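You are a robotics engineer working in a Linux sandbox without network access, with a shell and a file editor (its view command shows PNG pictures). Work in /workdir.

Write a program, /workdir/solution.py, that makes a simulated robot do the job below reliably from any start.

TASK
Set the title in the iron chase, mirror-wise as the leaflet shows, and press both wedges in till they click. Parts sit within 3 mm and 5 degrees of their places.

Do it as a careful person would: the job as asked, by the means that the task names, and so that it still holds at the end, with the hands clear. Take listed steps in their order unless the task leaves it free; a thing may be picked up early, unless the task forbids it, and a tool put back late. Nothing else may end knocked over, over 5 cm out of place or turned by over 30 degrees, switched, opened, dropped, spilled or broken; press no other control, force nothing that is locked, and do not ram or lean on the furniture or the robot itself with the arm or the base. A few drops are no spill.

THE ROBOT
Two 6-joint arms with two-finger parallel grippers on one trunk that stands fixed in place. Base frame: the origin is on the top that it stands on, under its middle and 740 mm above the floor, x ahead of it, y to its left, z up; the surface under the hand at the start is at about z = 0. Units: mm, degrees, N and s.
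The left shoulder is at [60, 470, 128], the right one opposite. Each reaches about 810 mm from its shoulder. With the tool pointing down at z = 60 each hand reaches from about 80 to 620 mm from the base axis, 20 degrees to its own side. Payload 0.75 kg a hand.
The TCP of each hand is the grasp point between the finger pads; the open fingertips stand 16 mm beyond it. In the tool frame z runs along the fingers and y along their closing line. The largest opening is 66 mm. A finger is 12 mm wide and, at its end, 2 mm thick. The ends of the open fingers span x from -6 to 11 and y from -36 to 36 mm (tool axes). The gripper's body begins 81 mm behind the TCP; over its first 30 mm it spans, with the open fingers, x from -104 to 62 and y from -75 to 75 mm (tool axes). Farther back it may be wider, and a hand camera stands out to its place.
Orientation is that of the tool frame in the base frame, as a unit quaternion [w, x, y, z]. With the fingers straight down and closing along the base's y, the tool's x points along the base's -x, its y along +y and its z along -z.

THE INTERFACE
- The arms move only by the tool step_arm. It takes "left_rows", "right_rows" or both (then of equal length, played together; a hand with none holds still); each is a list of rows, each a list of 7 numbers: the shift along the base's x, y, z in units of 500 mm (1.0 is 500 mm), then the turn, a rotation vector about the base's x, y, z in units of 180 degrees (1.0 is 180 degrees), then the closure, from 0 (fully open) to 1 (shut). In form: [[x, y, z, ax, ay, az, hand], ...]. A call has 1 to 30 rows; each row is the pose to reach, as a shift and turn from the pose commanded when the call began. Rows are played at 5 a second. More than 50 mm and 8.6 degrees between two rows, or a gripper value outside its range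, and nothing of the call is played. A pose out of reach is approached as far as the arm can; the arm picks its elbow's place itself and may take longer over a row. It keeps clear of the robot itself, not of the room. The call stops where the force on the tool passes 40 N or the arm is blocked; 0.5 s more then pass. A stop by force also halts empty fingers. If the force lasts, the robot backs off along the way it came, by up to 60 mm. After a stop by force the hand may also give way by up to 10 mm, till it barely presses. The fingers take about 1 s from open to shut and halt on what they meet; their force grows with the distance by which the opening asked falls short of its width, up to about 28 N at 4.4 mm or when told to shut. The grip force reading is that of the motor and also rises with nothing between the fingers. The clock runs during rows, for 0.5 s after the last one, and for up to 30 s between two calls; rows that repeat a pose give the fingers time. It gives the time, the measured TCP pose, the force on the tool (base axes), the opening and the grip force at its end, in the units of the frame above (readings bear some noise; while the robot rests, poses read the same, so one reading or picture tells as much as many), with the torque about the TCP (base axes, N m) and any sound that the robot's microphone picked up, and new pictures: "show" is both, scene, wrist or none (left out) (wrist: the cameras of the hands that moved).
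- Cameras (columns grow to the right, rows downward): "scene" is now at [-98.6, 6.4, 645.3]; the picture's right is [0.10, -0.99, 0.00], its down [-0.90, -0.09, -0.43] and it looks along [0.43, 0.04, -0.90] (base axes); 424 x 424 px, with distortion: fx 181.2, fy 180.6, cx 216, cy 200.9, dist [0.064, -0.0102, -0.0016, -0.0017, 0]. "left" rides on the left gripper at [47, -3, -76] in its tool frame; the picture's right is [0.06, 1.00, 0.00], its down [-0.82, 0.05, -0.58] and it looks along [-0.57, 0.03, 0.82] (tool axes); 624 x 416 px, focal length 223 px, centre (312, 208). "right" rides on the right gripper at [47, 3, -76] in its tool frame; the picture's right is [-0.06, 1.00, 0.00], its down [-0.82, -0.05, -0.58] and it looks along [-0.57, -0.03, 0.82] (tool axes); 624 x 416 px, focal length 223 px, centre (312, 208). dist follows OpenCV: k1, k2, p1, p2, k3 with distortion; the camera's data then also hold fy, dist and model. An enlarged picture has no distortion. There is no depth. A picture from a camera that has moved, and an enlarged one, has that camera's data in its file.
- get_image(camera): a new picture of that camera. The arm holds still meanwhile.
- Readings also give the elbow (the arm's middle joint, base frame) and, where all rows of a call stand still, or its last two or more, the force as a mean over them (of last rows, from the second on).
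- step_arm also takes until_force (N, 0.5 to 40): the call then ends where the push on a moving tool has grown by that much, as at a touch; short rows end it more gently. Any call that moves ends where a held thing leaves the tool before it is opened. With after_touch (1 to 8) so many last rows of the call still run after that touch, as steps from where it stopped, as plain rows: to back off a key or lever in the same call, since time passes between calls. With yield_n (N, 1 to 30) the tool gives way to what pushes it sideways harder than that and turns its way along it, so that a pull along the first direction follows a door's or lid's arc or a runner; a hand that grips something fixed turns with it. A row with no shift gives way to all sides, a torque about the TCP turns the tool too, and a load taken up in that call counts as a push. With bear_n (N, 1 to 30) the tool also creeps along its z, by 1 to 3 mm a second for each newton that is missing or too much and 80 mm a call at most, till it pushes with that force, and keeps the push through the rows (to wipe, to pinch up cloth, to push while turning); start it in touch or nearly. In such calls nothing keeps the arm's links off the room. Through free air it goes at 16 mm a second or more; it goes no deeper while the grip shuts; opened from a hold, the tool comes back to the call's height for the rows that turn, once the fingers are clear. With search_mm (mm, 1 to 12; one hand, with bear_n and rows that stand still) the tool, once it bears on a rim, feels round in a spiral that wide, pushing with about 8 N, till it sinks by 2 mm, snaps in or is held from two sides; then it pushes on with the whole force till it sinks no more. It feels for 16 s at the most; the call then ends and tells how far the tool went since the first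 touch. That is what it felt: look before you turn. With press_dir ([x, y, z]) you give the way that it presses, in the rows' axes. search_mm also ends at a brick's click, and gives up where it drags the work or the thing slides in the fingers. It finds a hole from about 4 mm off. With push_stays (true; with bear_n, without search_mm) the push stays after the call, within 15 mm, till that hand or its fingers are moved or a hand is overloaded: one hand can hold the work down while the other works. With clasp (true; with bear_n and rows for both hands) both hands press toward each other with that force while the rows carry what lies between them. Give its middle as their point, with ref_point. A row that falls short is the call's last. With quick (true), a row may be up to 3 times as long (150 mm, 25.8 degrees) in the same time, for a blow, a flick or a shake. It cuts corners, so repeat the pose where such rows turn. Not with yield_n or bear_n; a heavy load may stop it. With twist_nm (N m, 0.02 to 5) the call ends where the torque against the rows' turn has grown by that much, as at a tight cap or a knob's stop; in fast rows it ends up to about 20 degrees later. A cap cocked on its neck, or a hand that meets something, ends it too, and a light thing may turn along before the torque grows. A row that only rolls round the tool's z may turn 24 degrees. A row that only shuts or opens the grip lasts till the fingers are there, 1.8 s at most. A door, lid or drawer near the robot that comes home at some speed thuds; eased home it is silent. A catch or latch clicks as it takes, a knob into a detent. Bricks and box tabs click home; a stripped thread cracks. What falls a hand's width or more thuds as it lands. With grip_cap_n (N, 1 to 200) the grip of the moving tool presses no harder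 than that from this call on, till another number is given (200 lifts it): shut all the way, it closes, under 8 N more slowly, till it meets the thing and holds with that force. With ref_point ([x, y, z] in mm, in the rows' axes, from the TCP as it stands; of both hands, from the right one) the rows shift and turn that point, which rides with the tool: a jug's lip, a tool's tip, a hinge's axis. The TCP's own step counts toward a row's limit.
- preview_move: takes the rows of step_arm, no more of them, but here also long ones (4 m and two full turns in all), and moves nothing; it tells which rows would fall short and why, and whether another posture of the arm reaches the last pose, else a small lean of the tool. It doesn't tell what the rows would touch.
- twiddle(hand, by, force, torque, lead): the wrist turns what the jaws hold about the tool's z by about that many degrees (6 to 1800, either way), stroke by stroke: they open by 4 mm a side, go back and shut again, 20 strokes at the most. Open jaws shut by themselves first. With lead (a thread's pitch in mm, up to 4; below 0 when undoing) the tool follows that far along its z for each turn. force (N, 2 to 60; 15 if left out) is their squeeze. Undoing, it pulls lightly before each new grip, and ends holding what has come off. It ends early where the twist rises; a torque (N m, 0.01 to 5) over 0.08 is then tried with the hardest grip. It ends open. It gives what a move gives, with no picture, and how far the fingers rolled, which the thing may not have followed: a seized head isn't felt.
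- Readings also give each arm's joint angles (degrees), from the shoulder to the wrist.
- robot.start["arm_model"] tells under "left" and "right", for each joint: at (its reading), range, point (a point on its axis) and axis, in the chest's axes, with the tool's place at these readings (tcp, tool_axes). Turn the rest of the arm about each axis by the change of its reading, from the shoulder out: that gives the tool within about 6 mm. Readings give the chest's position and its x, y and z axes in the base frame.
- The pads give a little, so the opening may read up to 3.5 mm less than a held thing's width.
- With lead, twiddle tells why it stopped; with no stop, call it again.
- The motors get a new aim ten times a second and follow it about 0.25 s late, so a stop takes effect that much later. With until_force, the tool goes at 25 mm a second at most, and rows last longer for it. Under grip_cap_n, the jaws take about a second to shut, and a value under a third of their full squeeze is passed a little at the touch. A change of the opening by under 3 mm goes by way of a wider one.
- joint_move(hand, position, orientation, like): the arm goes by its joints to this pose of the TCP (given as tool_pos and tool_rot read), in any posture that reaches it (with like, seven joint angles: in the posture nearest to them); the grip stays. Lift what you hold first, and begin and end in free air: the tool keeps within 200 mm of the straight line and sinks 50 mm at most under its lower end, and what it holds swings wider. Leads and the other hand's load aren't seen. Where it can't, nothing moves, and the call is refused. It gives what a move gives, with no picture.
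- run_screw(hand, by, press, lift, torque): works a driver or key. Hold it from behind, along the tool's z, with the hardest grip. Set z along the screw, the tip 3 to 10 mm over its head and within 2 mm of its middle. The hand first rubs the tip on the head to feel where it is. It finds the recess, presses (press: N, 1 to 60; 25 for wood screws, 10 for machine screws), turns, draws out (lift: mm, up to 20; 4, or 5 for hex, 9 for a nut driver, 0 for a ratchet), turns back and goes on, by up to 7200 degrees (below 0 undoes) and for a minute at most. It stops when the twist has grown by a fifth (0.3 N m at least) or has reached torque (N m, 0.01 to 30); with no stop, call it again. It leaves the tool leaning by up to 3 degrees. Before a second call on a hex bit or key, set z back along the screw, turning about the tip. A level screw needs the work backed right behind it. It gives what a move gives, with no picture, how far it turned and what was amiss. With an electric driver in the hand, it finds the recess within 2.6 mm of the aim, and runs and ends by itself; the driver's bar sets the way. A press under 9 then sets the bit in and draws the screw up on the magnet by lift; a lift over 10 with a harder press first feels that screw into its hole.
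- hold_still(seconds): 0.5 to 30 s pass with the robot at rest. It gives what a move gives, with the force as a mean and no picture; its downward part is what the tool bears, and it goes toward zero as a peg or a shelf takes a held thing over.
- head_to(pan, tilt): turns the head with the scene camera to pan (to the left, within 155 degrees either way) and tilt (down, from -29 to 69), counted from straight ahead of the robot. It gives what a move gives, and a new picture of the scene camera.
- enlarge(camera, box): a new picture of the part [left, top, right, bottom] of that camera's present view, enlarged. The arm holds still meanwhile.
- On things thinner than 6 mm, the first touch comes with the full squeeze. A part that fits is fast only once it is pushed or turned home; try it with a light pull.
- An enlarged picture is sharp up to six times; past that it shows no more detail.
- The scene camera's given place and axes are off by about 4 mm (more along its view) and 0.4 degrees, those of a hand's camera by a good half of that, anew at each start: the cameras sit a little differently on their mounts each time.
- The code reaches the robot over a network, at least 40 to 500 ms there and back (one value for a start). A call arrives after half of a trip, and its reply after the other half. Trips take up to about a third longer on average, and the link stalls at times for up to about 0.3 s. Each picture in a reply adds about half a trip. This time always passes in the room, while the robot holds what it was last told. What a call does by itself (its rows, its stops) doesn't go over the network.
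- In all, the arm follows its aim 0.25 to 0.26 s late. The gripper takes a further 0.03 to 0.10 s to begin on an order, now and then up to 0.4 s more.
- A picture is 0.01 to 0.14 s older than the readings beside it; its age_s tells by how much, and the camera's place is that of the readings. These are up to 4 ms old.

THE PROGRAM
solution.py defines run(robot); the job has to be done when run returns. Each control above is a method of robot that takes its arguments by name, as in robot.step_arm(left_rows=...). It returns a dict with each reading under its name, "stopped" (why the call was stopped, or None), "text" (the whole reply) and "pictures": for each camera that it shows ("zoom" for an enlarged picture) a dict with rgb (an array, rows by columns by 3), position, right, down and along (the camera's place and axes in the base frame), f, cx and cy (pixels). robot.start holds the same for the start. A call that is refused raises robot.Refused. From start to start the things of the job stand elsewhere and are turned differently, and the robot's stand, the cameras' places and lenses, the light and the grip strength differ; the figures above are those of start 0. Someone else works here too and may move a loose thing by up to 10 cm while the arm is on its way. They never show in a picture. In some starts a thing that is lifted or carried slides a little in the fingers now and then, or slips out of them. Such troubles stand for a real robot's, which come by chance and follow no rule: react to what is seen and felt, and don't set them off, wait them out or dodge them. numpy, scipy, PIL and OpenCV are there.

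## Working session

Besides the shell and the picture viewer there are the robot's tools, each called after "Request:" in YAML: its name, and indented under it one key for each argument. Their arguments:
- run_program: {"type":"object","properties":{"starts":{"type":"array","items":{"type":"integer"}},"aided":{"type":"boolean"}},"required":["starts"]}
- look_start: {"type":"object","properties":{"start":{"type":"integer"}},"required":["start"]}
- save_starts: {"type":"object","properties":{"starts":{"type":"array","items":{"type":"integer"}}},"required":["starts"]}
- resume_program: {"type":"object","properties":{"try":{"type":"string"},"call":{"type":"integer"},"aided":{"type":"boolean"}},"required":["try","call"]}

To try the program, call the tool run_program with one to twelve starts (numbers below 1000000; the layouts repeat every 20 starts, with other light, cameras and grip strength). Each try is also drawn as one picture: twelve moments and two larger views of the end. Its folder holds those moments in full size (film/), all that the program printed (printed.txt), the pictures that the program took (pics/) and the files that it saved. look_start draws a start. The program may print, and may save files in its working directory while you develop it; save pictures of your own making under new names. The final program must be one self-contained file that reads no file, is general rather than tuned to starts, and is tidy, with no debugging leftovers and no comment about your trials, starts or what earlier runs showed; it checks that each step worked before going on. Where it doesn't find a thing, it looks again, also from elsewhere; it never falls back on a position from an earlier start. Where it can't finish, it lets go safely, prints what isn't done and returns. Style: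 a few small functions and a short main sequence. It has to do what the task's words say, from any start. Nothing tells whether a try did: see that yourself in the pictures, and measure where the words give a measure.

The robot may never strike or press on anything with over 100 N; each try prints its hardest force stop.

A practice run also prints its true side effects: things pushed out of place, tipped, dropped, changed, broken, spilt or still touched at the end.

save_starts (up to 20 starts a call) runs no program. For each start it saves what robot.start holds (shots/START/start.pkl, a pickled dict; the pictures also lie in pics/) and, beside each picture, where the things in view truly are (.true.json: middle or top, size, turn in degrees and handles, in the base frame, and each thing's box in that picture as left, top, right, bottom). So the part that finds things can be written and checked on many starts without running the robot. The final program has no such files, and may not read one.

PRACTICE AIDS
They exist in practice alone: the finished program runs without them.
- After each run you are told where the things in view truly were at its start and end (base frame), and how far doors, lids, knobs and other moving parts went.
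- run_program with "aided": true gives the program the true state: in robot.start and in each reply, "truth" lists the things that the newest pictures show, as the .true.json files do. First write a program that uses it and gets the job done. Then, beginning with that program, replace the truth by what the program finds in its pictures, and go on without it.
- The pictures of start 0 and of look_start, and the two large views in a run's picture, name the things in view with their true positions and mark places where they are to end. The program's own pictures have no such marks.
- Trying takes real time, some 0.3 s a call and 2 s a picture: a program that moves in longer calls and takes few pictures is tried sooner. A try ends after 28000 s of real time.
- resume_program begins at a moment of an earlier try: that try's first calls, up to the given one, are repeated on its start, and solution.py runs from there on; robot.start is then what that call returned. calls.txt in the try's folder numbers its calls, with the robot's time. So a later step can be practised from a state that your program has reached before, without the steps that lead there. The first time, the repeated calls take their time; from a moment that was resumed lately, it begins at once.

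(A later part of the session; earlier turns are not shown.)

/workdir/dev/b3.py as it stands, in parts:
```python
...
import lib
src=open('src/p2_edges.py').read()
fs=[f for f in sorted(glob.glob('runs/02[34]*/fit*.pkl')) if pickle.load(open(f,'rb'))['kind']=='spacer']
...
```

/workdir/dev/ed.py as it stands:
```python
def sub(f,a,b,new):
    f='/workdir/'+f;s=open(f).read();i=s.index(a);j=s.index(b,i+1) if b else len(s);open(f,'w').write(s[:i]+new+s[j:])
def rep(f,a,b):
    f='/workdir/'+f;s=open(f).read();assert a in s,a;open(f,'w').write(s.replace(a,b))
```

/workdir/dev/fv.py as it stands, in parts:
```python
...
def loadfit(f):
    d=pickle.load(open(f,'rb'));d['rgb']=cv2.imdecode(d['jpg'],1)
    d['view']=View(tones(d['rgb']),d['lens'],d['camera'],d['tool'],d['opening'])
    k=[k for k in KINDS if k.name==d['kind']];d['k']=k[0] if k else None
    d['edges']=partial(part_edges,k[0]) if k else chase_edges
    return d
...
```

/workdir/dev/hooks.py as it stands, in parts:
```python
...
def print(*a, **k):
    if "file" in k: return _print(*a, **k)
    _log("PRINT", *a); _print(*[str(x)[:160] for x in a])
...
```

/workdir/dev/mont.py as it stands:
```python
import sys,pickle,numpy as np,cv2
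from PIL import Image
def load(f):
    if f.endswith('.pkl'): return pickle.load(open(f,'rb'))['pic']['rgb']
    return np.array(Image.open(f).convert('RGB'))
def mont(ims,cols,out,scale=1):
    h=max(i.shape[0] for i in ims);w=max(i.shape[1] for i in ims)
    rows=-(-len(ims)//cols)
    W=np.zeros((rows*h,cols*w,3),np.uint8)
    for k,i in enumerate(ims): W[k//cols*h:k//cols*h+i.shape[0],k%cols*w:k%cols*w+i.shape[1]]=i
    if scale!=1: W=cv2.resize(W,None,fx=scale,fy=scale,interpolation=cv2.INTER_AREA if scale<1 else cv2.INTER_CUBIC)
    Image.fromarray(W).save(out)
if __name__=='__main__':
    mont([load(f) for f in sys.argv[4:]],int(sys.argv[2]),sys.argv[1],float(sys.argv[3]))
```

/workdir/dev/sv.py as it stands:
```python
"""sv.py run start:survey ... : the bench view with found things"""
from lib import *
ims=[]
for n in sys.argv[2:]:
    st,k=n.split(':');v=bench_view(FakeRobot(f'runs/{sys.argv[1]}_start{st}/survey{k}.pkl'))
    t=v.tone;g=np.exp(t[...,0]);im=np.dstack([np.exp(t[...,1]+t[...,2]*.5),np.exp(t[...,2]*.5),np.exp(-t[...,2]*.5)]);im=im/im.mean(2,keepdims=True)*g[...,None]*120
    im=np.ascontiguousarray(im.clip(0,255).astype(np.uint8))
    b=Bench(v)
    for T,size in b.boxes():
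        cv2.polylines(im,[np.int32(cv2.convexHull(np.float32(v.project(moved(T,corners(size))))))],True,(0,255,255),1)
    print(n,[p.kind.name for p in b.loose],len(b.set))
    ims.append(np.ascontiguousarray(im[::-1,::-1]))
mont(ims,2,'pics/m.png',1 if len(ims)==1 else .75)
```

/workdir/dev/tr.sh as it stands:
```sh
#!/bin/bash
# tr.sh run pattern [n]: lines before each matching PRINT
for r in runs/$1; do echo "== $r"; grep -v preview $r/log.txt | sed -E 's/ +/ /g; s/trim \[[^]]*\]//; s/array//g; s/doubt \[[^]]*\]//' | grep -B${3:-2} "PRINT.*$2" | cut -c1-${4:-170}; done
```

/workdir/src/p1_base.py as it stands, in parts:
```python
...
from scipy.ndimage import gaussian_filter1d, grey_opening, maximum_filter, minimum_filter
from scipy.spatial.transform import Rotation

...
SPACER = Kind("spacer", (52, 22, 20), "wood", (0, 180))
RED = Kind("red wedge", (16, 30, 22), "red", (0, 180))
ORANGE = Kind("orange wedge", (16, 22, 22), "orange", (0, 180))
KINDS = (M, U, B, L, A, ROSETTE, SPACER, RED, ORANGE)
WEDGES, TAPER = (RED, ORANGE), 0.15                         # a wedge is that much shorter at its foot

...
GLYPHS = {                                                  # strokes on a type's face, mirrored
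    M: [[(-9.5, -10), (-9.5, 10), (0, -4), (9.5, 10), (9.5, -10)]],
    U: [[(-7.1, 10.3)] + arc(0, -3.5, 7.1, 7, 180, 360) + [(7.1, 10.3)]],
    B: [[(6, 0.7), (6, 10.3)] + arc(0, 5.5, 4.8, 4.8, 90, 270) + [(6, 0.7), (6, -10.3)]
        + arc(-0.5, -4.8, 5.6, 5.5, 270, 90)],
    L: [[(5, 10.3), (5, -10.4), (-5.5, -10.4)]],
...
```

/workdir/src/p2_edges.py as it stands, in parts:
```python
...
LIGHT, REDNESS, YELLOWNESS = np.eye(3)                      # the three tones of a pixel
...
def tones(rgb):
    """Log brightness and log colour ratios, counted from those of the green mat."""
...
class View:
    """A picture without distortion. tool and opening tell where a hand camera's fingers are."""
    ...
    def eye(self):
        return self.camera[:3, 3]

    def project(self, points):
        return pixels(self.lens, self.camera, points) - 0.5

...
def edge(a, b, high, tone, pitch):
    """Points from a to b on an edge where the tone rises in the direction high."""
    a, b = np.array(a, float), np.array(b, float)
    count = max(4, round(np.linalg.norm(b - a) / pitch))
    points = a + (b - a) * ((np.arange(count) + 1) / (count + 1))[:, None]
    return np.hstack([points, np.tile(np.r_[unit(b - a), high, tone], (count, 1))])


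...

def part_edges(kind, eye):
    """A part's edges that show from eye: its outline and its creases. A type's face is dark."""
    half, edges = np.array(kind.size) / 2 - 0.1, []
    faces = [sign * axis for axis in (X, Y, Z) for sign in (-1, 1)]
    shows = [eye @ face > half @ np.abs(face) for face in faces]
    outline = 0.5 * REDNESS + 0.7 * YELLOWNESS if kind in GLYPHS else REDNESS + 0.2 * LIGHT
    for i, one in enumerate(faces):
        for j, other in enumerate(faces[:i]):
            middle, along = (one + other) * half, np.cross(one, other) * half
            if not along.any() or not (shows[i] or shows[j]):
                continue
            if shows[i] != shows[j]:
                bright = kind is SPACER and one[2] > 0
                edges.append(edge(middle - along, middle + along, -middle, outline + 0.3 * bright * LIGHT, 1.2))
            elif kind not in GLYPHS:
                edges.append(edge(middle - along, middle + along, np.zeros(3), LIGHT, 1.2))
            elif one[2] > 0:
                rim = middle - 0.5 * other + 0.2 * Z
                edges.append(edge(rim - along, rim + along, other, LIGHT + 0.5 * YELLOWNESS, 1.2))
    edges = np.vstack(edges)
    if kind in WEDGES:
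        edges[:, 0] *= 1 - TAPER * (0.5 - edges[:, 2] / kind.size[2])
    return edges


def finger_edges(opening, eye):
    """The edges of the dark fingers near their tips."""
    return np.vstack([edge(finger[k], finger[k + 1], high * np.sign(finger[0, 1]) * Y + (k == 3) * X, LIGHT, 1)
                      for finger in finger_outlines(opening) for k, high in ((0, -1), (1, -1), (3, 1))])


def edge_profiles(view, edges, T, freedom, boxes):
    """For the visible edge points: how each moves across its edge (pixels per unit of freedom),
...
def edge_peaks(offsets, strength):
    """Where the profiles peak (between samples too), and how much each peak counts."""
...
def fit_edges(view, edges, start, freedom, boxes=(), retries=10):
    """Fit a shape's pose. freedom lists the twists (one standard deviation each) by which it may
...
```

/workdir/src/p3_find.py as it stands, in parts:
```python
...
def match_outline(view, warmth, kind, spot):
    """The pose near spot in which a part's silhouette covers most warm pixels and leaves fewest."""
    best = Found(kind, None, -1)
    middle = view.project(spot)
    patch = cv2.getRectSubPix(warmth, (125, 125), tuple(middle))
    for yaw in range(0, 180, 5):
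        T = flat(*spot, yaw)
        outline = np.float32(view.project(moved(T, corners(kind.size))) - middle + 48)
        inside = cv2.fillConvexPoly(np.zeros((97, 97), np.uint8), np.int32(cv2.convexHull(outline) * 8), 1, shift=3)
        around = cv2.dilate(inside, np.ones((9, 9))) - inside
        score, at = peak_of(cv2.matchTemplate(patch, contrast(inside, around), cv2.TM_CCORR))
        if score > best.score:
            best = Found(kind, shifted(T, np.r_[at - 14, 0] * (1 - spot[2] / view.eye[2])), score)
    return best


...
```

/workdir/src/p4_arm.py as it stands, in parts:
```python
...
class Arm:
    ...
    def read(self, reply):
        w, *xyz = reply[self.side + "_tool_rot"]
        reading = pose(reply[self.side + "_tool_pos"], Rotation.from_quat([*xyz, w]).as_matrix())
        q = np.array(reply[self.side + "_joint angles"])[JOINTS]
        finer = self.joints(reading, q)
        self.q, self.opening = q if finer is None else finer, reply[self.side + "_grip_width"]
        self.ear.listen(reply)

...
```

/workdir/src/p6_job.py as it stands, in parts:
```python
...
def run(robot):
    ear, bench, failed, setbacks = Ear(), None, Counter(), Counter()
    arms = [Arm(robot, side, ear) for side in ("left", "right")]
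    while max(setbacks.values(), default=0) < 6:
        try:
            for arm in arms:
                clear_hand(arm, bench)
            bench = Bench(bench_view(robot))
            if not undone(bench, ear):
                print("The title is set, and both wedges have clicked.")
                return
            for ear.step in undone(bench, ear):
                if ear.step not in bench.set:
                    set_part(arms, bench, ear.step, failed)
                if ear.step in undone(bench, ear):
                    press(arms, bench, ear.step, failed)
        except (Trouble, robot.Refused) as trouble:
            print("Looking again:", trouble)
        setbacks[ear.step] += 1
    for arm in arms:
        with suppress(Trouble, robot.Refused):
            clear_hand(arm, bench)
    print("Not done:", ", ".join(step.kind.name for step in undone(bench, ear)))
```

View /workdir/pics/m.png

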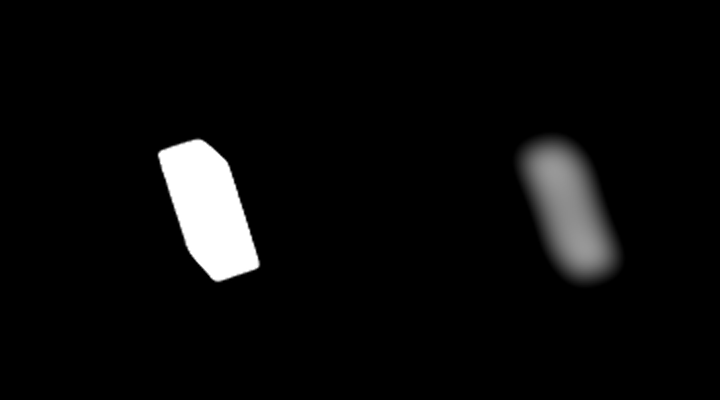

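```bash
cd /workdir; python3 - <<'EOF'
exec(open('dev/ed.py').read())
rep('src/p3_find.py','''    middle = view.project(spot)
    patch = cv2.getRectSubPix(warmth, (125, 125), tuple(middle))''','''    middle, reach = view.project(spot), max(kind.size) // 2
    patch = cv2.getRectSubPix(warmth, (97 + 2 * reach,) * 2, tuple(middle))''')
rep('src/p3_find.py','np.r_[at - 14, 0]','np.r_[at - reach, 0]')
EOF
cat dev/exp_drop.py; cat > dev/s1.py <<'EOF'
from lib import *
ims=[]
for f in sorted(glob.glob('runs/026_start*/stray*.pkl')):
    d=pickle.load(open(f,'rb'));v=View(tones(d['rgb']),d['lens'],d['camera'],d['tool'],66)
    c=v.project(np.array(d['true']['centre'],float));r=110;s=1.0
    im=((d['rgb']/255.)**.7*255).astype(np.uint8)
    z=cv2.warpAffine(im,np.array([[s,0,r-s*c[0]],[0,s,r-s*c[1]]]),(2*r,2*r),flags=cv2.INTER_CUBIC)
    cv2.putText(z,f[14:16]+':'+f[-5]+' '+d['kind'][-7:]+' z%d t%d'%(d['true']['centre'][2],d['true'].get('tilt',0)),(2,14),0,.45,(255,255,0),1);ims.append(z)
print(len(ims),d['true'])
mont(ims,8,'pics/m.png',.9)
EOF
python3 dev/s1.py
```

```text
def _exp(robot):
    ear, failed = Ear(), Counter()
    arms = [Arm(robot, side, ear) for side in ("left", "right")]
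    rng = np.random.default_rng(int(abs(robot.start["head pan, tilt"][0] * 1000 + robot.start["head pan, tilt"][1] * 10)))
    for arm in arms: clear_hand(arm, None)
    bench = Bench(bench_view(robot)); n = rng.integers(1, 4)
    for step in STEPS[:n]:
        try: set_part(arms, bench, step, failed)
        except Trouble as t:
            print(t)
            for arm in arms: clear_hand(arm, bench)
            break
    dropped = []
    for k in range(6):
      try:
        order = [bench.loose[i] for i in rng.permutation(len(bench.loose))]
        for part in order:
            if any(part.kind == d for d in dropped): continue
            h = bench.heights(without=part)
            gs = sorted((strain(g, part.pose), i, g) for i, g in enumerate(square_grips(arms, part.kind)) if can_hold(g, h, part.pose))
            grip = next((g for c, _, g in gs[:3] if c < 20 and may_hold(g, part.pose)), None)
            if grip: break
        else: break
        arm = grip.arm; make_way(arms, bench, arm); pick(bench, part, grip); dropped.append(part.kind)
        h = bench.heights(); spots = list(free_spots(h, part.kind))[::8]
        for _ in range(200):
            if k < 3: p = moved(bench.chase, np.array([rng.uniform(-95, 95) if k == 0 else rng.uniform(30, 95) * (-1) ** k, rng.uniform(-62, 62), rng.uniform(55, 75)])); tilt = rng.normal(0, 10)
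            else: p = spots[rng.integers(min(len(spots), 60))][:3, 3] + Z * 35; tilt = rng.choice([-1, 1]) * rng.uniform(48, 56)
            T = pose(p, turn(Z * rng.uniform(0, 360)) @ turn(Y * tilt) @ DOWN) @ pose(-arm.load.pose[:3, 3])
            if k >= 3 and abs(tilt - grip.lean) < 45 and abs(tilt + grip.lean) < 45: continue
            if has_room(arm, h, T, 45) and may_go(arm, T, 10): break
        else: raise Trouble("no place")
        travel(arm, bench, T); load = arm.load; arm.load = None; arm.grip(55); arm.go(shifted(arm.tool, Z * 30))
        for a in arms: park(a, bench)
        scene = bench_view(robot); sv = _S["surveys"] - 1
        c = [t for t in _S["truth"] if t["name"] == _NAME[part.kind]]
        r = robot.head_to(pan=0, tilt=60); c = [t for t in r["truth"] if t["name"] == _NAME[part.kind]]
        true = min(c, key=lambda t: np.linalg.norm(np.array(t["centre"]) - p)); tc = np.array(true["centre"])
        at = flat(*(tc + np.r_[rng.normal(0, 3, 2), 0])[:2], 30 if tc[2] > 16 else 12, rng.uniform(0, 90))
        bench.loose.append(Part(part.kind, flat(*tc)))
        up = shifted(at, Z * 30); h = bench.heights()
        gs = sorted((strain(g, up), i, g) for i, g in enumerate(square_grips(arms, part.kind)) if has_room(g.arm, h, up @ hold_of(g), 66))
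        g = next(g for _, _, g in gs if may_hold(g, up)); arm = g.arm
        arm.grip(66); travel(arm, bench, shifted(at @ hold_of(g), Z * 55)); v = arm.look()
        _pk.dump(dict(rgb=_S["pic"]["rgb"], lens={a: _S["pic"][a] for a in ("f", "cx", "cy")}, camera=v.camera, tool=v.tool, opening=v.opening, kind=part.kind.name, true=true, at=at, survey=sv,
                      chase=bench.chase, set=[(STEPS.index(s), q.pose) for s, q in bench.set.items()], loose=[(q.kind.name, q.pose) for q in bench.loose[:-1]], k=k), open("stray%d.pkl" % k, "wb"))
        bench.loose[-1] = Part(Kind("x", (45, 45, 40), "", (0,)), flat(*tc)); dropped.append(bench.loose[-1].kind)
      except (Trouble, StopIteration, ValueError) as t:
        print("exp", k, repr(t))
        for arm in arms: clear_hand(arm, bench)
def run(robot):
    try: _exp(_Spy(robot))
    except Exception: _print(_tb.format_exc()[-500:])
42 {'name': 'red wedge', 'centre': [170.0, -84.0, 8.0], 'size': [16.0, 30.0, 22.0], 'yaw': -88.0, 'tilt': 90, 'foot_top_z': [0.0, 16.0]}
```

View /workdir/pics/m.png

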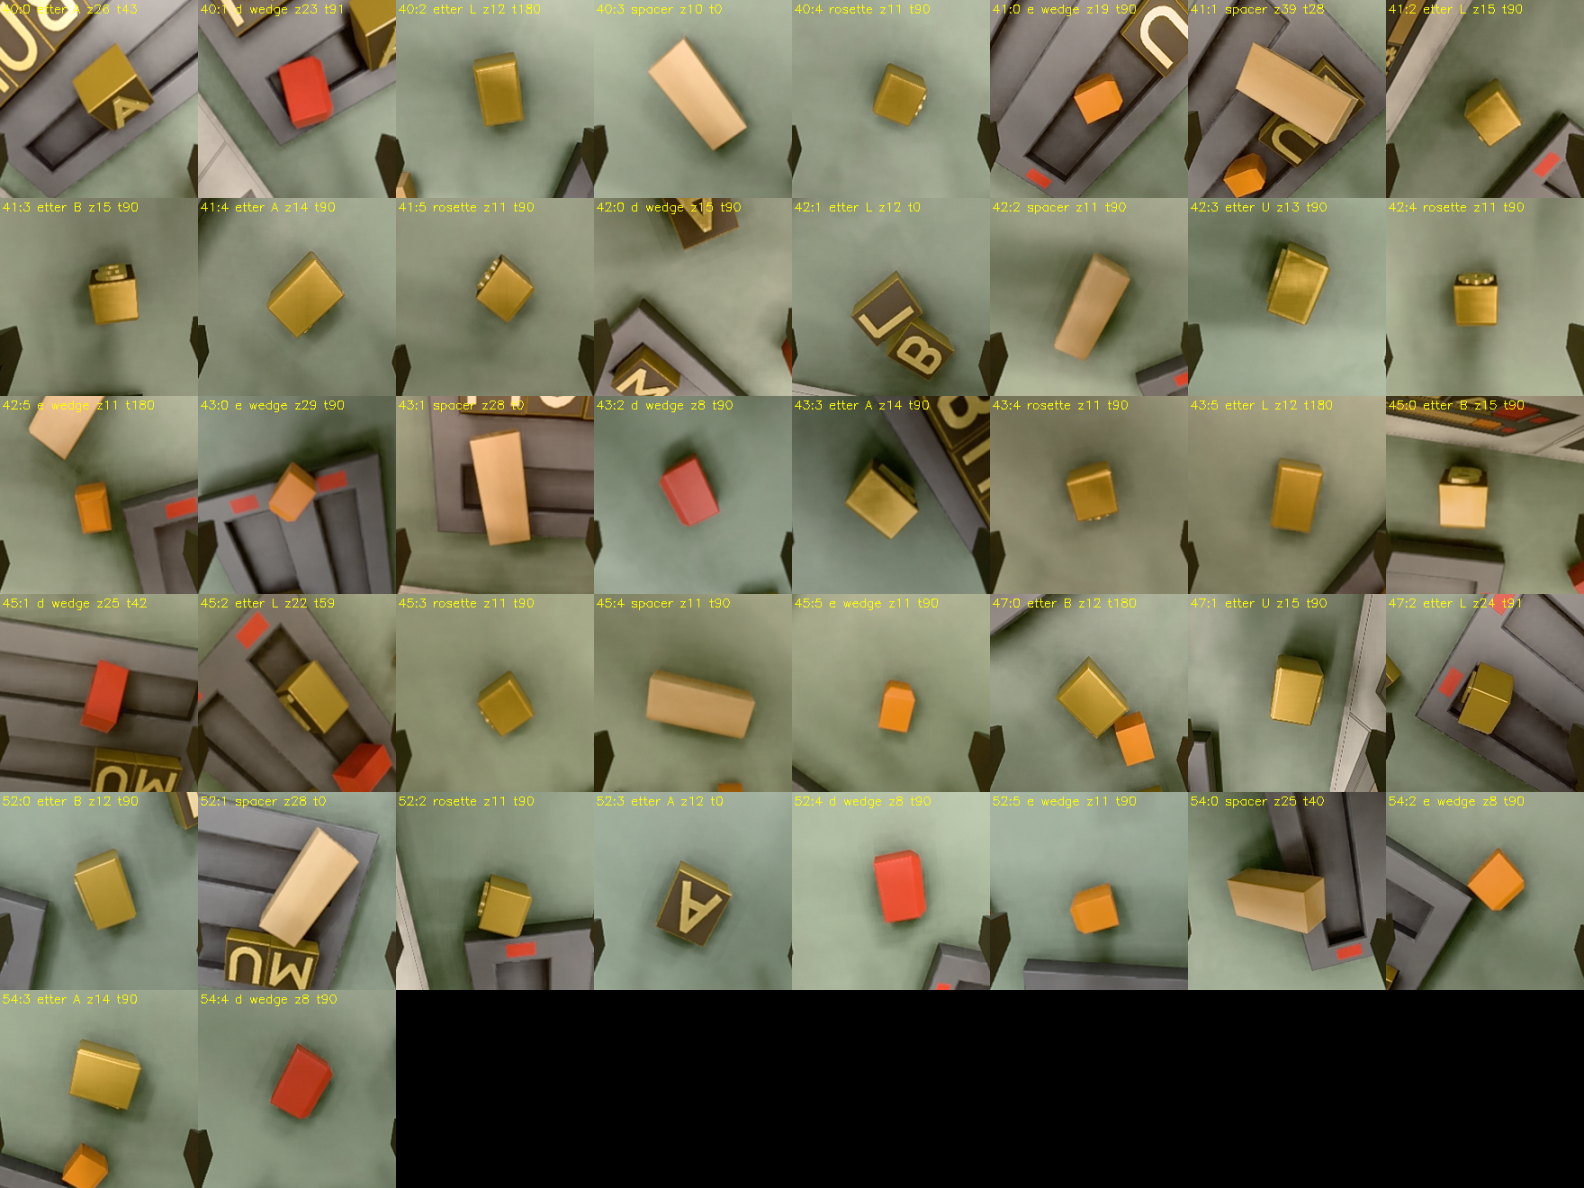

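```bash
cd /workdir; for f in runs/0{1[5-9],2[0-57]}_start*/log.txt; do grep -v preview $f | grep -A7 "held thing left\|not seen in the fingers" | grep "REPLY.*left the\|PRINT\|CHOOSE" | sed -E 's/ +/ /g; s/array//g; s/the commanded pose.*//; s/call [0-9]+ cpu [0-9.]+//; s/Looking again://' | cut -c1-80 | head -9 | tr '\n' '|' | sed "s#^#$(echo $f | cut -c6-16) #"; echo; done | grep -v '^$' | cut -c1-520; ls -d runs/0{1[5-9],2[0-57]}_start* | wc -l;  python3 dev/tr.sh 2>/dev/null; dev/tr.sh '027_start53' "not where" 3; dev/tr.sh 027_start74 "out of reach" 4
```

```text
016_start0/  130.5 PRINT  the letter U is not seen in the fingers| 163.0 PRINT to do: 9|
023_start2/  50.9 REPLY step_arm stopped in row 20 (right hand): the held thing left the too| 51.9 PRINT  the right arm was stopped| 61.1 CHOOSE  ('letter M', 'right', 180, 0, 'margin', 8, ([ 176.4, -100.3]), 'di|
023_start3/  222.0 PRINT  the red wedge is not seen in the fingers|
023_start5/  41.2 REPLY step_arm stopped in row 6 (right hand): the held thing left the tool| 42.0 PRINT  the right arm was stopped| 52.0 CHOOSE  ('letter M', 'right', 0, 12, 'margin', 8, ([ 285.5, -249.7]), 'dir| 136.3 PRINT  the letter U is not seen in the fingers| 149.7 CHOOSE  ('letter U', 'left', 180, 0, 'margin', 8, ([345.5, 184.8]), 'dire| 871.1 PRINT  the red wedge is not seen in the fingers|
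023_start6/  353.7 PRINT  the red wedge is not seen in the fingers|
023_start9/  88.4 PRINT  the letter M is not seen in the fingers| 104.8 CHOOSE  ('letter M', 'right', 0, 0, 'margin', 8, ([140.9, -45.2]), 'direc| 291.8 REPLY step_arm stopped in row 15 (left hand): the held thing left the too| 292.7 PRINT  the left arm was stopped| 304.3 CHOOSE  ('letter L', 'left', 180, 0, 'margin', 8, ([159.7, 133.7]), 'dire| 496.9 REPLY step_arm stopped in row 6 (right hand): the held thing left the too| 497.8 PRINT  the right arm was stopped| 505.9 CHOOSE  ('rosette', 'right', 90, 0, 'margin',
024_start11  830.5 PRINT  the spacer is not seen in the fingers|
024_start15  567.0 PRINT  the spacer is not seen in the fingers| 593.7 CHOOSE  ('spacer', 'left', 0, 0, 'margin', 8, ([198., 2.]), 'direct')| 709.2 PRINT  the orange wedge is not seen in the fingers|
024_start18  354.2 PRINT  the letter L is not seen in the fingers| 356.4 REPLY step_arm stopped in row 1 (left hand): the held thing left the tool| 357.2 PRINT  the left arm was stopped| 365.5 CHOOSE  ('letter L', 'left', 180, 0, 'margin', 8, ([207.8, 86.5]), 'direc| 951.8 REPLY step_arm stopped in row 9 (left hand): the held thing left the tool| 952.7 PRINT  the left arm was stopped| 964.0 CHOOSE  ('red wedge', 'left', 0, 0, 'margin', 8, ([282.5, 83.6]), 'direct|
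024_start19  250.1 REPLY step_arm stopped in row 9 (left hand): the held thing left the tool| 251.0 PRINT  the left arm was stopped| 257.2 CHOOSE  ('letter A', 'left', 180, 0, 'margin', 8, ([142.9, 211.4]), 'dire| 390.6 REPLY step_arm stopped in row 15 (left hand): the held thing left the too| 391.4 PRINT  the left arm was stopped| 398.0 CHOOSE  ('letter A', 'left', 270, 0, 'margin', 8, ([258.1, 36.4]), ([200.| 738.2 PRINT  the rosette is not seen in the fingers|
025_start39  227.3 REPLY step_arm stopped in row 9 (right hand): the held thing left the too| 228.6 PRINT  the right arm was stopped| 236.6 PRINT  the letter B is not seen| 251.2 PRINT  the letter B is not seen| 267.4 PRINT  the letter B is not seen| 283.6 PRINT  the letter B is not seen| 298.8 PRINT  the letter B is not seen|
027_start56  362.1 REPLY step_arm stopped in row 14 (right hand): the held thing left the to| 362.9 PRINT  the right arm was stopped| 369.0 PRINT  the rosette is not seen| 379.1 PRINT  the rosette is not seen| 390.4 PRINT  the rosette is not seen| 402.5 PRINT  the rosette is not seen| 415.0 PRINT  the rosette is not seen|
43
== runs/027_start53
 324.8 move left n 3 to [284.2 301.6 50.3] miss [ 0.4 1.6 -1. 0.1 0.2 0.4]  w 34.7
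 326.3 move left n 3 to [284.2 301.6 28.3] miss [ 0.4 1.4 -2.1 -0.1 0.1 0.5]  w 34.7
 326.3 fit 58 spacer sup 0.02  chg [ 0. 0.2 -0.2 0. -0. -0. ]
 326.3 PRINT Looking again: the spacer is not where it was
--
 339.4 CHOOSE call 199 cpu 1.5 ('spacer', 'left', 0, -24, 'margin', 8, ([272.7, 350.9]), 'direct')
 356.7 move left n 16 to [271. 344.7 73.6] miss [ 1.6 0.9 -1. 0.2 0.2 0.2]  w 34.8
 356.7 fit 59 spacer sup 0.53  chg [ 2.6 -2.1 2. -0.4 -0.5 1.7]
 356.7 PRINT Looking again: the spacer is not where it was
== runs/027_start74
 190.4 move left n 12 to [346.4 39.2 78.2] miss [ 0. 0.2 -2.5 0.2 -0.1 0. ]  w 29.6
 190.4 fit 40 letter A held sup 0.75  chg [ 0.7 1.2 -1. -2.7 0.6 -0. ]
 190.4 fit 41 chase sup 0.94  chg [ 0.7 -6.1 -0.2 -1. -0.3 -0.9]
 190.4 SEE_CHASE call 124 cpu 0.5 est [-46.9 22.4 59.9] yaw 0.9 true [-46.4 21.3 54.5] yaw 1.0
 190.4 PRINT Looking again: a pose is out of reach
```

```bash
cd /workdir; cat > dev/s2.py <<'EOF'
from lib import *
ims=[]
for n in sys.argv[1:]:
    st,k=n.split(':');f=f'runs/026_start{st}/stray{k}.pkl'
    d=pickle.load(open(f,'rb'));v=View(tones(d['rgb']),d['lens'],d['camera'],d['tool'],66)
    c=v.project(np.array(d['true']['centre'],float));r=200;s=4.6 if d['kind']!='spacer' else 2.8
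    im=((d['rgb']/255.)**.9*255).astype(np.uint8)
    z=cv2.warpAffine(im,np.array([[s,0,r-s*c[0]],[0,s,r-s*c[1]]]),(2*r,2*r),flags=cv2.INTER_LANCZOS4)
    cv2.putText(z,n+' '+d['kind'][-7:]+' z%d t%d'%(d['true']['centre'][2],d['true'].get('tilt',0)),(2,14),0,.55,(255,255,0),1);ims.append(z)
mont(ims,4,'pics/m.png',.9)
EOF
python3 dev/s2.py 42:2 45:4 41:1 54:0 52:4 54:4 42:5 52:5 43:5 42:4 41:3 54:3
```

```text
(no output)
```

View /workdir/pics/m.png

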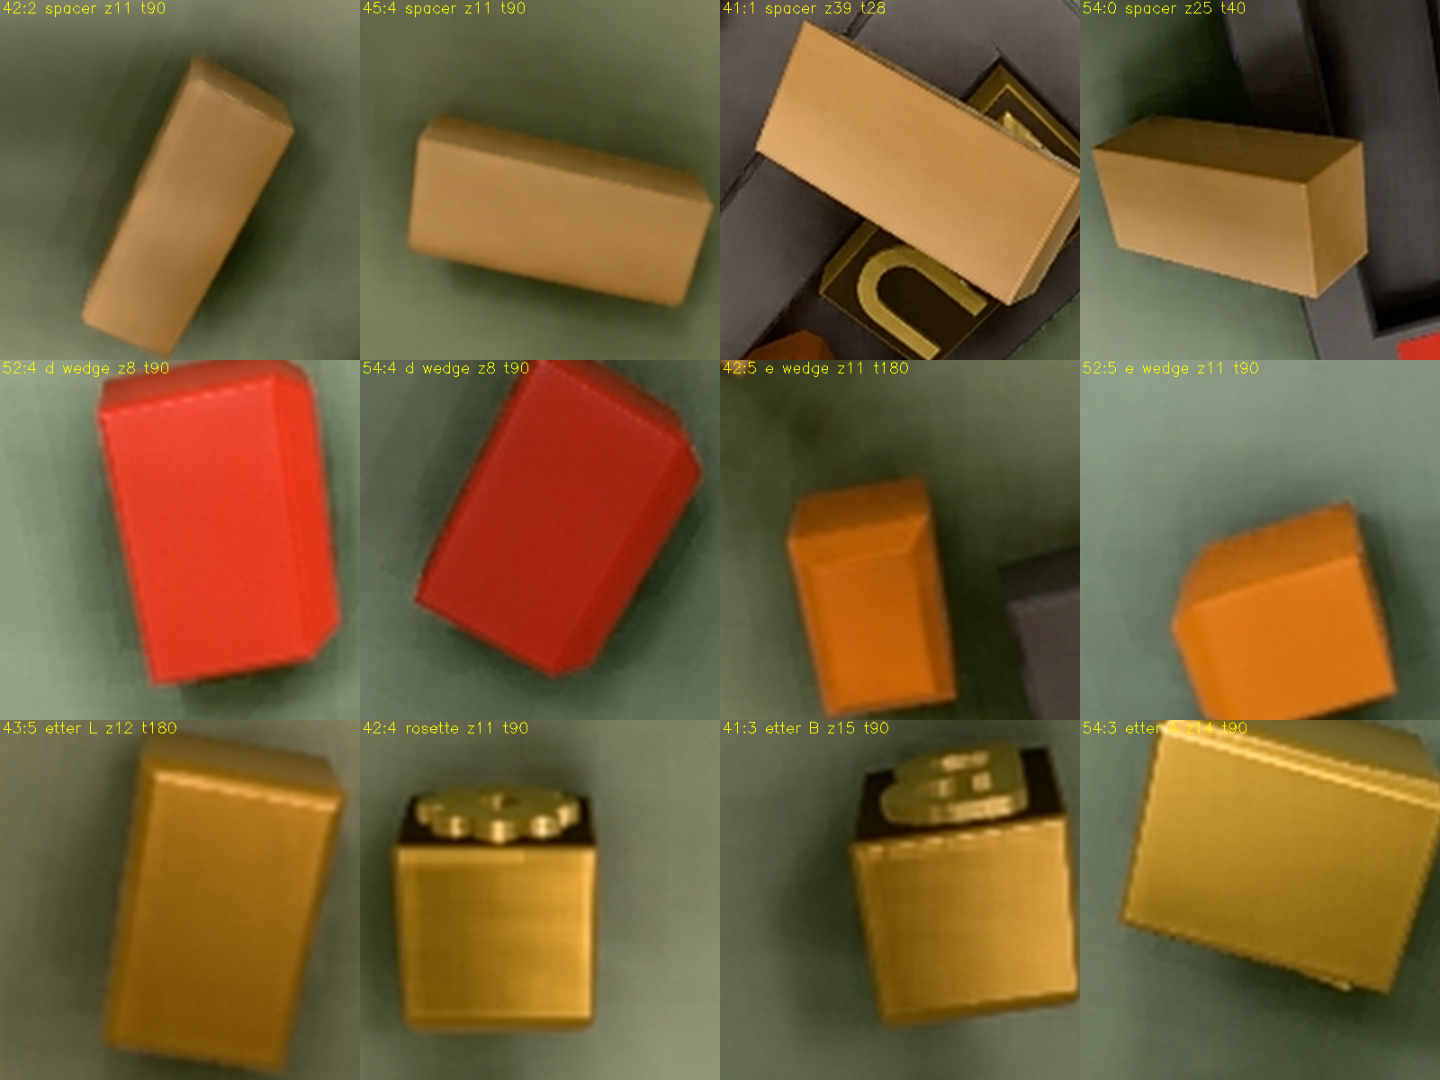

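```bash
cd /workdir; cat dev/fv.py dev/e1.py dev/b7.py dev/ed.py
```

```text
"""fv.py rundir n n n...: draw logged fits (refit with -r)"""
from lib import *
def loadfit(f):
    d=pickle.load(open(f,'rb'));d['rgb']=cv2.imdecode(d['jpg'],1)
    d['view']=View(tones(d['rgb']),d['lens'],d['camera'],d['tool'],d['opening'])
    k=[k for k in KINDS if k.name==d['kind']];d['k']=k[0] if k else None
    d['edges']=partial(part_edges,k[0]) if k else chase_edges
    return d
if __name__=='__main__':
    a=sys.argv[1:];re='-r' in a;raw='-n' in a;a=[x for x in a if x[0]!='-'];ims=[]
    for n in a[1:]:
        d=loadfit(f'runs/{a[0]}/fit{int(n):03d}.pkl');T=d['pose'];sup=d['support']
        if re: f=fit_edges(d['view'],d['edges'],d['start'],d['freedom'],d['boxes']);T=f.pose;sup=f.support;print(n,sup,f.doubt,gap(d['start'],T))
        im=((d['rgb']/255.)**.7*255).astype(np.uint8)
        if not raw: draw(im,d['view'],d['edges'],T,d['boxes'])
        cv2.putText(im,'%s %.2f'%(n,sup),(5,20),0,.6,(255,255,0),2);ims.append(im)
    mont(ims,2 if len(ims)<5 else 3,'pics/m.png',1 if len(ims)<5 else .8)
"""e1.py run start:fit: per-edge residual and strength"""
from fv import *
for n in sys.argv[2:]:
    st,k=n.split(':');d=loadfit(f'runs/{sys.argv[1]}_start{st}/fit{int(k):03d}.pkl');v=d['view'];T=d['pose']
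    E=d['edges'](moved(inv(T),v.eye));E=E[v.sees(moved(T,E[:,:3]),d['boxes'])]
    pr=edge_profiles(v,lambda e:E,T,np.eye(6)*.1,());wh,wo=edge_peaks(pr[1],pr[2]);w=wo/(1+(wh/3)**2);k=w.argmax(1);i=np.arange(len(k))
    mid=len(pr[1])//2;s0=pr[2][:,mid-3:mid+4].max(1)
    G={}
    for e,r,ww,s in zip(E,wh[i,k],wo[i,k],s0):
        ax=np.abs(e[3:6]).argmax();m=np.sign(e[:3]).astype(int);m[ax]=0;G.setdefault((tuple(map(int,m)),'crease' if not e[6:9].any() else ''),[]).append((r,ww,s))
    print(n,'; '.join('%s%s n%d r%.1f w%.2f s%.2f'%(*k,len(a),*np.median(a,0)) for k,a in G.items()))
"""check_load on all logged first held fits"""
from fv import *
import lib
class A: pass
G=Arm.check_load.__globals__;f0=G['fit_edges'];cnt=[0]
def spy(*a,**k): cnt[0]+=1;r=f0(*a,**k);cnt.append(r);return r
G['fit_edges']=spy;C=Counter();last=None
for f in sorted(f for g in sys.argv[1:] for f in glob.glob(f'runs/{g}/fit*.pkl')):
    d=pickle.load(open(f,'rb'))
    if len(d['freedom'])!=6 or d['boxes'] or (last is not None and np.array_equal(last,d['jpg'])) or d['opening']<5: continue
    last=d['jpg'];d=loadfit(f);v=d['view'];a=A();h=inv(v.tool)@d['start'];a.load=Part(d['k'],h);cnt[:]=[0]
    ok=Arm.check_load(a,v);g=gap(h,a.load.pose);C[cnt[0],ok]+=1
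    if not ok or np.abs(g[:3]).max()>2.8 or np.abs(g[3:]).max()>5 or cnt[0]==4: print(f[5:-4].replace('_start','-').replace('/fit',':'),d['kind'],ok,[round(float(r.support),2) for r in cnt[1:]],g.round().astype(int))
print(C)
def sub(f,a,b,new):
    f='/workdir/'+f;s=open(f).read();i=s.index(a);j=s.index(b,i+1) if b else len(s);open(f,'w').write(s[:i]+new+s[j:])
def rep(f,a,b):
    f='/workdir/'+f;s=open(f).read();assert a in s,a;open(f,'w').write(s.replace(a,b))
```

```bash
cd /workdir; cp -r src src_027; python3 - <<'EOF'
exec(open('dev/ed.py').read())
sub('src/p2_edges.py','def part_edges(kind, eye):','def finger_edges','''@cache
def body(kind):
    """A part's corners, and its edges as (one end, other end, one face's plane, other face's plane)."""
    half, (inset, rise) = np.array(kind.size) / 2 - 0.1, BEVELS[kind in WEDGES]
    rings = (half, half * (1, 1, -1) + Z * rise, half * (1, 1, -1) - (inset, inset, 0))
    hull = ConvexHull([ring * (x, y, 1) for ring in rings for x, y in product((-1, 1), repeat=2)])
    edges = [(*hull.points[np.delete(hull.simplices[i], k)], *hull.equations[[i, j]])
             for (i, k), j in np.ndenumerate(hull.neighbors) if j < i and not np.allclose(*hull.equations[[i, j]])]
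    return hull.points, [(a, b, one, other) for a, b, one, other in edges if np.linalg.norm(b - a) > 3]


def part_edges(kind, eye):
    """A part's edges that show from eye: its outline and its creases. A type's face is dark."""
    outline = 0.5 * REDNESS + 0.7 * YELLOWNESS if kind in GLYPHS else REDNESS + 0.2 * LIGHT
    edges = []
    for a, b, *faces in body(kind)[1]:
        shown = sorted((face[:3] for face in faces if face @ (*eye, 1) > 0), key=lambda normal: normal[2])
        on_top = min(a[2], b[2]) > 0
        if len(shown) == 1:
            edges.append(edge(a, b, -a - b, outline + 0.3 * (kind is SPACER and on_top) * LIGHT, 1.2))
        elif shown and kind not in GLYPHS:
            edges.append(edge(a, b, np.zeros(3), LIGHT, 1.2))
        elif shown and on_top:
            inset = 0.2 * Z - 0.5 * shown[0]
            edges.append(edge(a + inset, b + inset, shown[0], LIGHT + 0.5 * YELLOWNESS, 1.2))
    return np.vstack(edges)


''')
rep('src/p1_base.py','WEDGES, TAPER = (RED, ORANGE), 0.15                         # a wedge is that much shorter at its foot','''WEDGES = (RED, ORANGE)
BEVELS = {False: (1.5, 1.5), True: (3, 4)}                  # inset and rise round the foot; of a wedge''')
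rep('src/p1_base.py','from scipy.spatial.transform','from scipy.spatial import ConvexHull\nfrom scipy.spatial.transform')
EOF
cat > dev/e2.py <<'EOF'
"""bevel sizes by refit"""
from fv import *
import lib
G=part_edges.__globals__
exec(open('src_027/p2_edges.py').read().split('def part_edges')[1].split('def finger_edges')[0].join(['def old_edges','']),G);G['TAPER']=.15
fs=[f for f in sorted(glob.glob('runs/027_start*/fit*.pkl')) if 'start51' not in f]
D=[]
for f in fs:
    d=pickle.load(open(f,'rb'))
    if d['kind'] and d['support']>.3: D.append(f)
D=[loadfit(f) for f in D[::2]]
def quality(d,edges):
    f=fit_edges(d['view'],edges,d['pose'],d['freedom'] if len(d['freedom'])==6 else np.diag([2,2,2,1,1,2.]),d['boxes'],retries=0)
    slope,off,st,axis,scale=edge_profiles(d['view'],edges,f.pose,np.eye(6)*.1,d['boxes']);wh,wo=edge_peaks(off,st)
    w=(wo/(1+(wh/1.)**2)**2).max(1)
    return f.support,w[axis>=0].mean()
for name,b in (('old',None),('a',((1.5,1.5),(3,4))),('b',((1,1),(2.5,5))),('c',((2,2),(3,3))),('d',((.5,.5),(3,5)))):
    if b: G['BEVELS'].update({False:b[0],True:b[1]});body.cache_clear()
    R={}
    for d in D: R.setdefault(('type' if d['k'] in GLYPHS else d['kind'][-5:],len(d['freedom'])==6),[]).append(quality(d,partial(G['old_edges'] if not b else part_edges,d['k'])))
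    print(name,b,{k:(len(v),*np.mean(v,0).round(3).tolist()) for k,v in sorted(R.items())})
EOF
time python3 dev/e2.py
```

```text
old None {('pacer', False): (13, 0.943, 0.659), ('pacer', True): (29, 0.844, 0.549), ('type', False): (50, 0.969, 0.762), ('type', True): (72, 0.957, 0.793), ('wedge', False): (12, 0.95, 0.782), ('wedge', True): (13, 0.963, 0.718)}
a ((1.5, 1.5), (3, 4)) {('pacer', False): (13, 0.99, 0.682), ('pacer', True): (29, 0.835, 0.556), ('type', False): (50, 0.964, 0.731), ('type', True): (72, 0.942, 0.743), ('wedge', False): (12, 0.998, 0.809), ('wedge', True): (13, 0.996, 0.732)}
b ((1, 1), (2.5, 5)) {('pacer', False): (13, 0.986, 0.67), ('pacer', True): (29, 0.84, 0.557), ('type', False): (50, 0.968, 0.747), ('type', True): (72, 0.954, 0.771), ('wedge', False): (12, 0.989, 0.767), ('wedge', True): (13, 0.998, 0.682)}
c ((2, 2), (3, 3)) {('pacer', False): (13, 0.99, 0.696), ('pacer', True): (29, 0.833, 0.551), ('type', False): (50, 0.955, 0.712), ('type', True): (72, 0.945, 0.714), ('wedge', False): (12, 1.0, 0.806), ('wedge', True): (13, 0.998, 0.739)}
d ((0.5, 0.5), (3, 5)) {('pacer', False): (13, 0.974, 0.668), ('pacer', True): (29, 0.833, 0.551), ('type', False): (50, 0.967, 0.76), ('type', True): (72, 0.954, 0.79), ('wedge', False): (12, 0.989, 0.758), ('wedge', True): (13, 0.986, 0.689)}
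real	2m32.075s
user	4m39.120s
sys	0m2.375s
```

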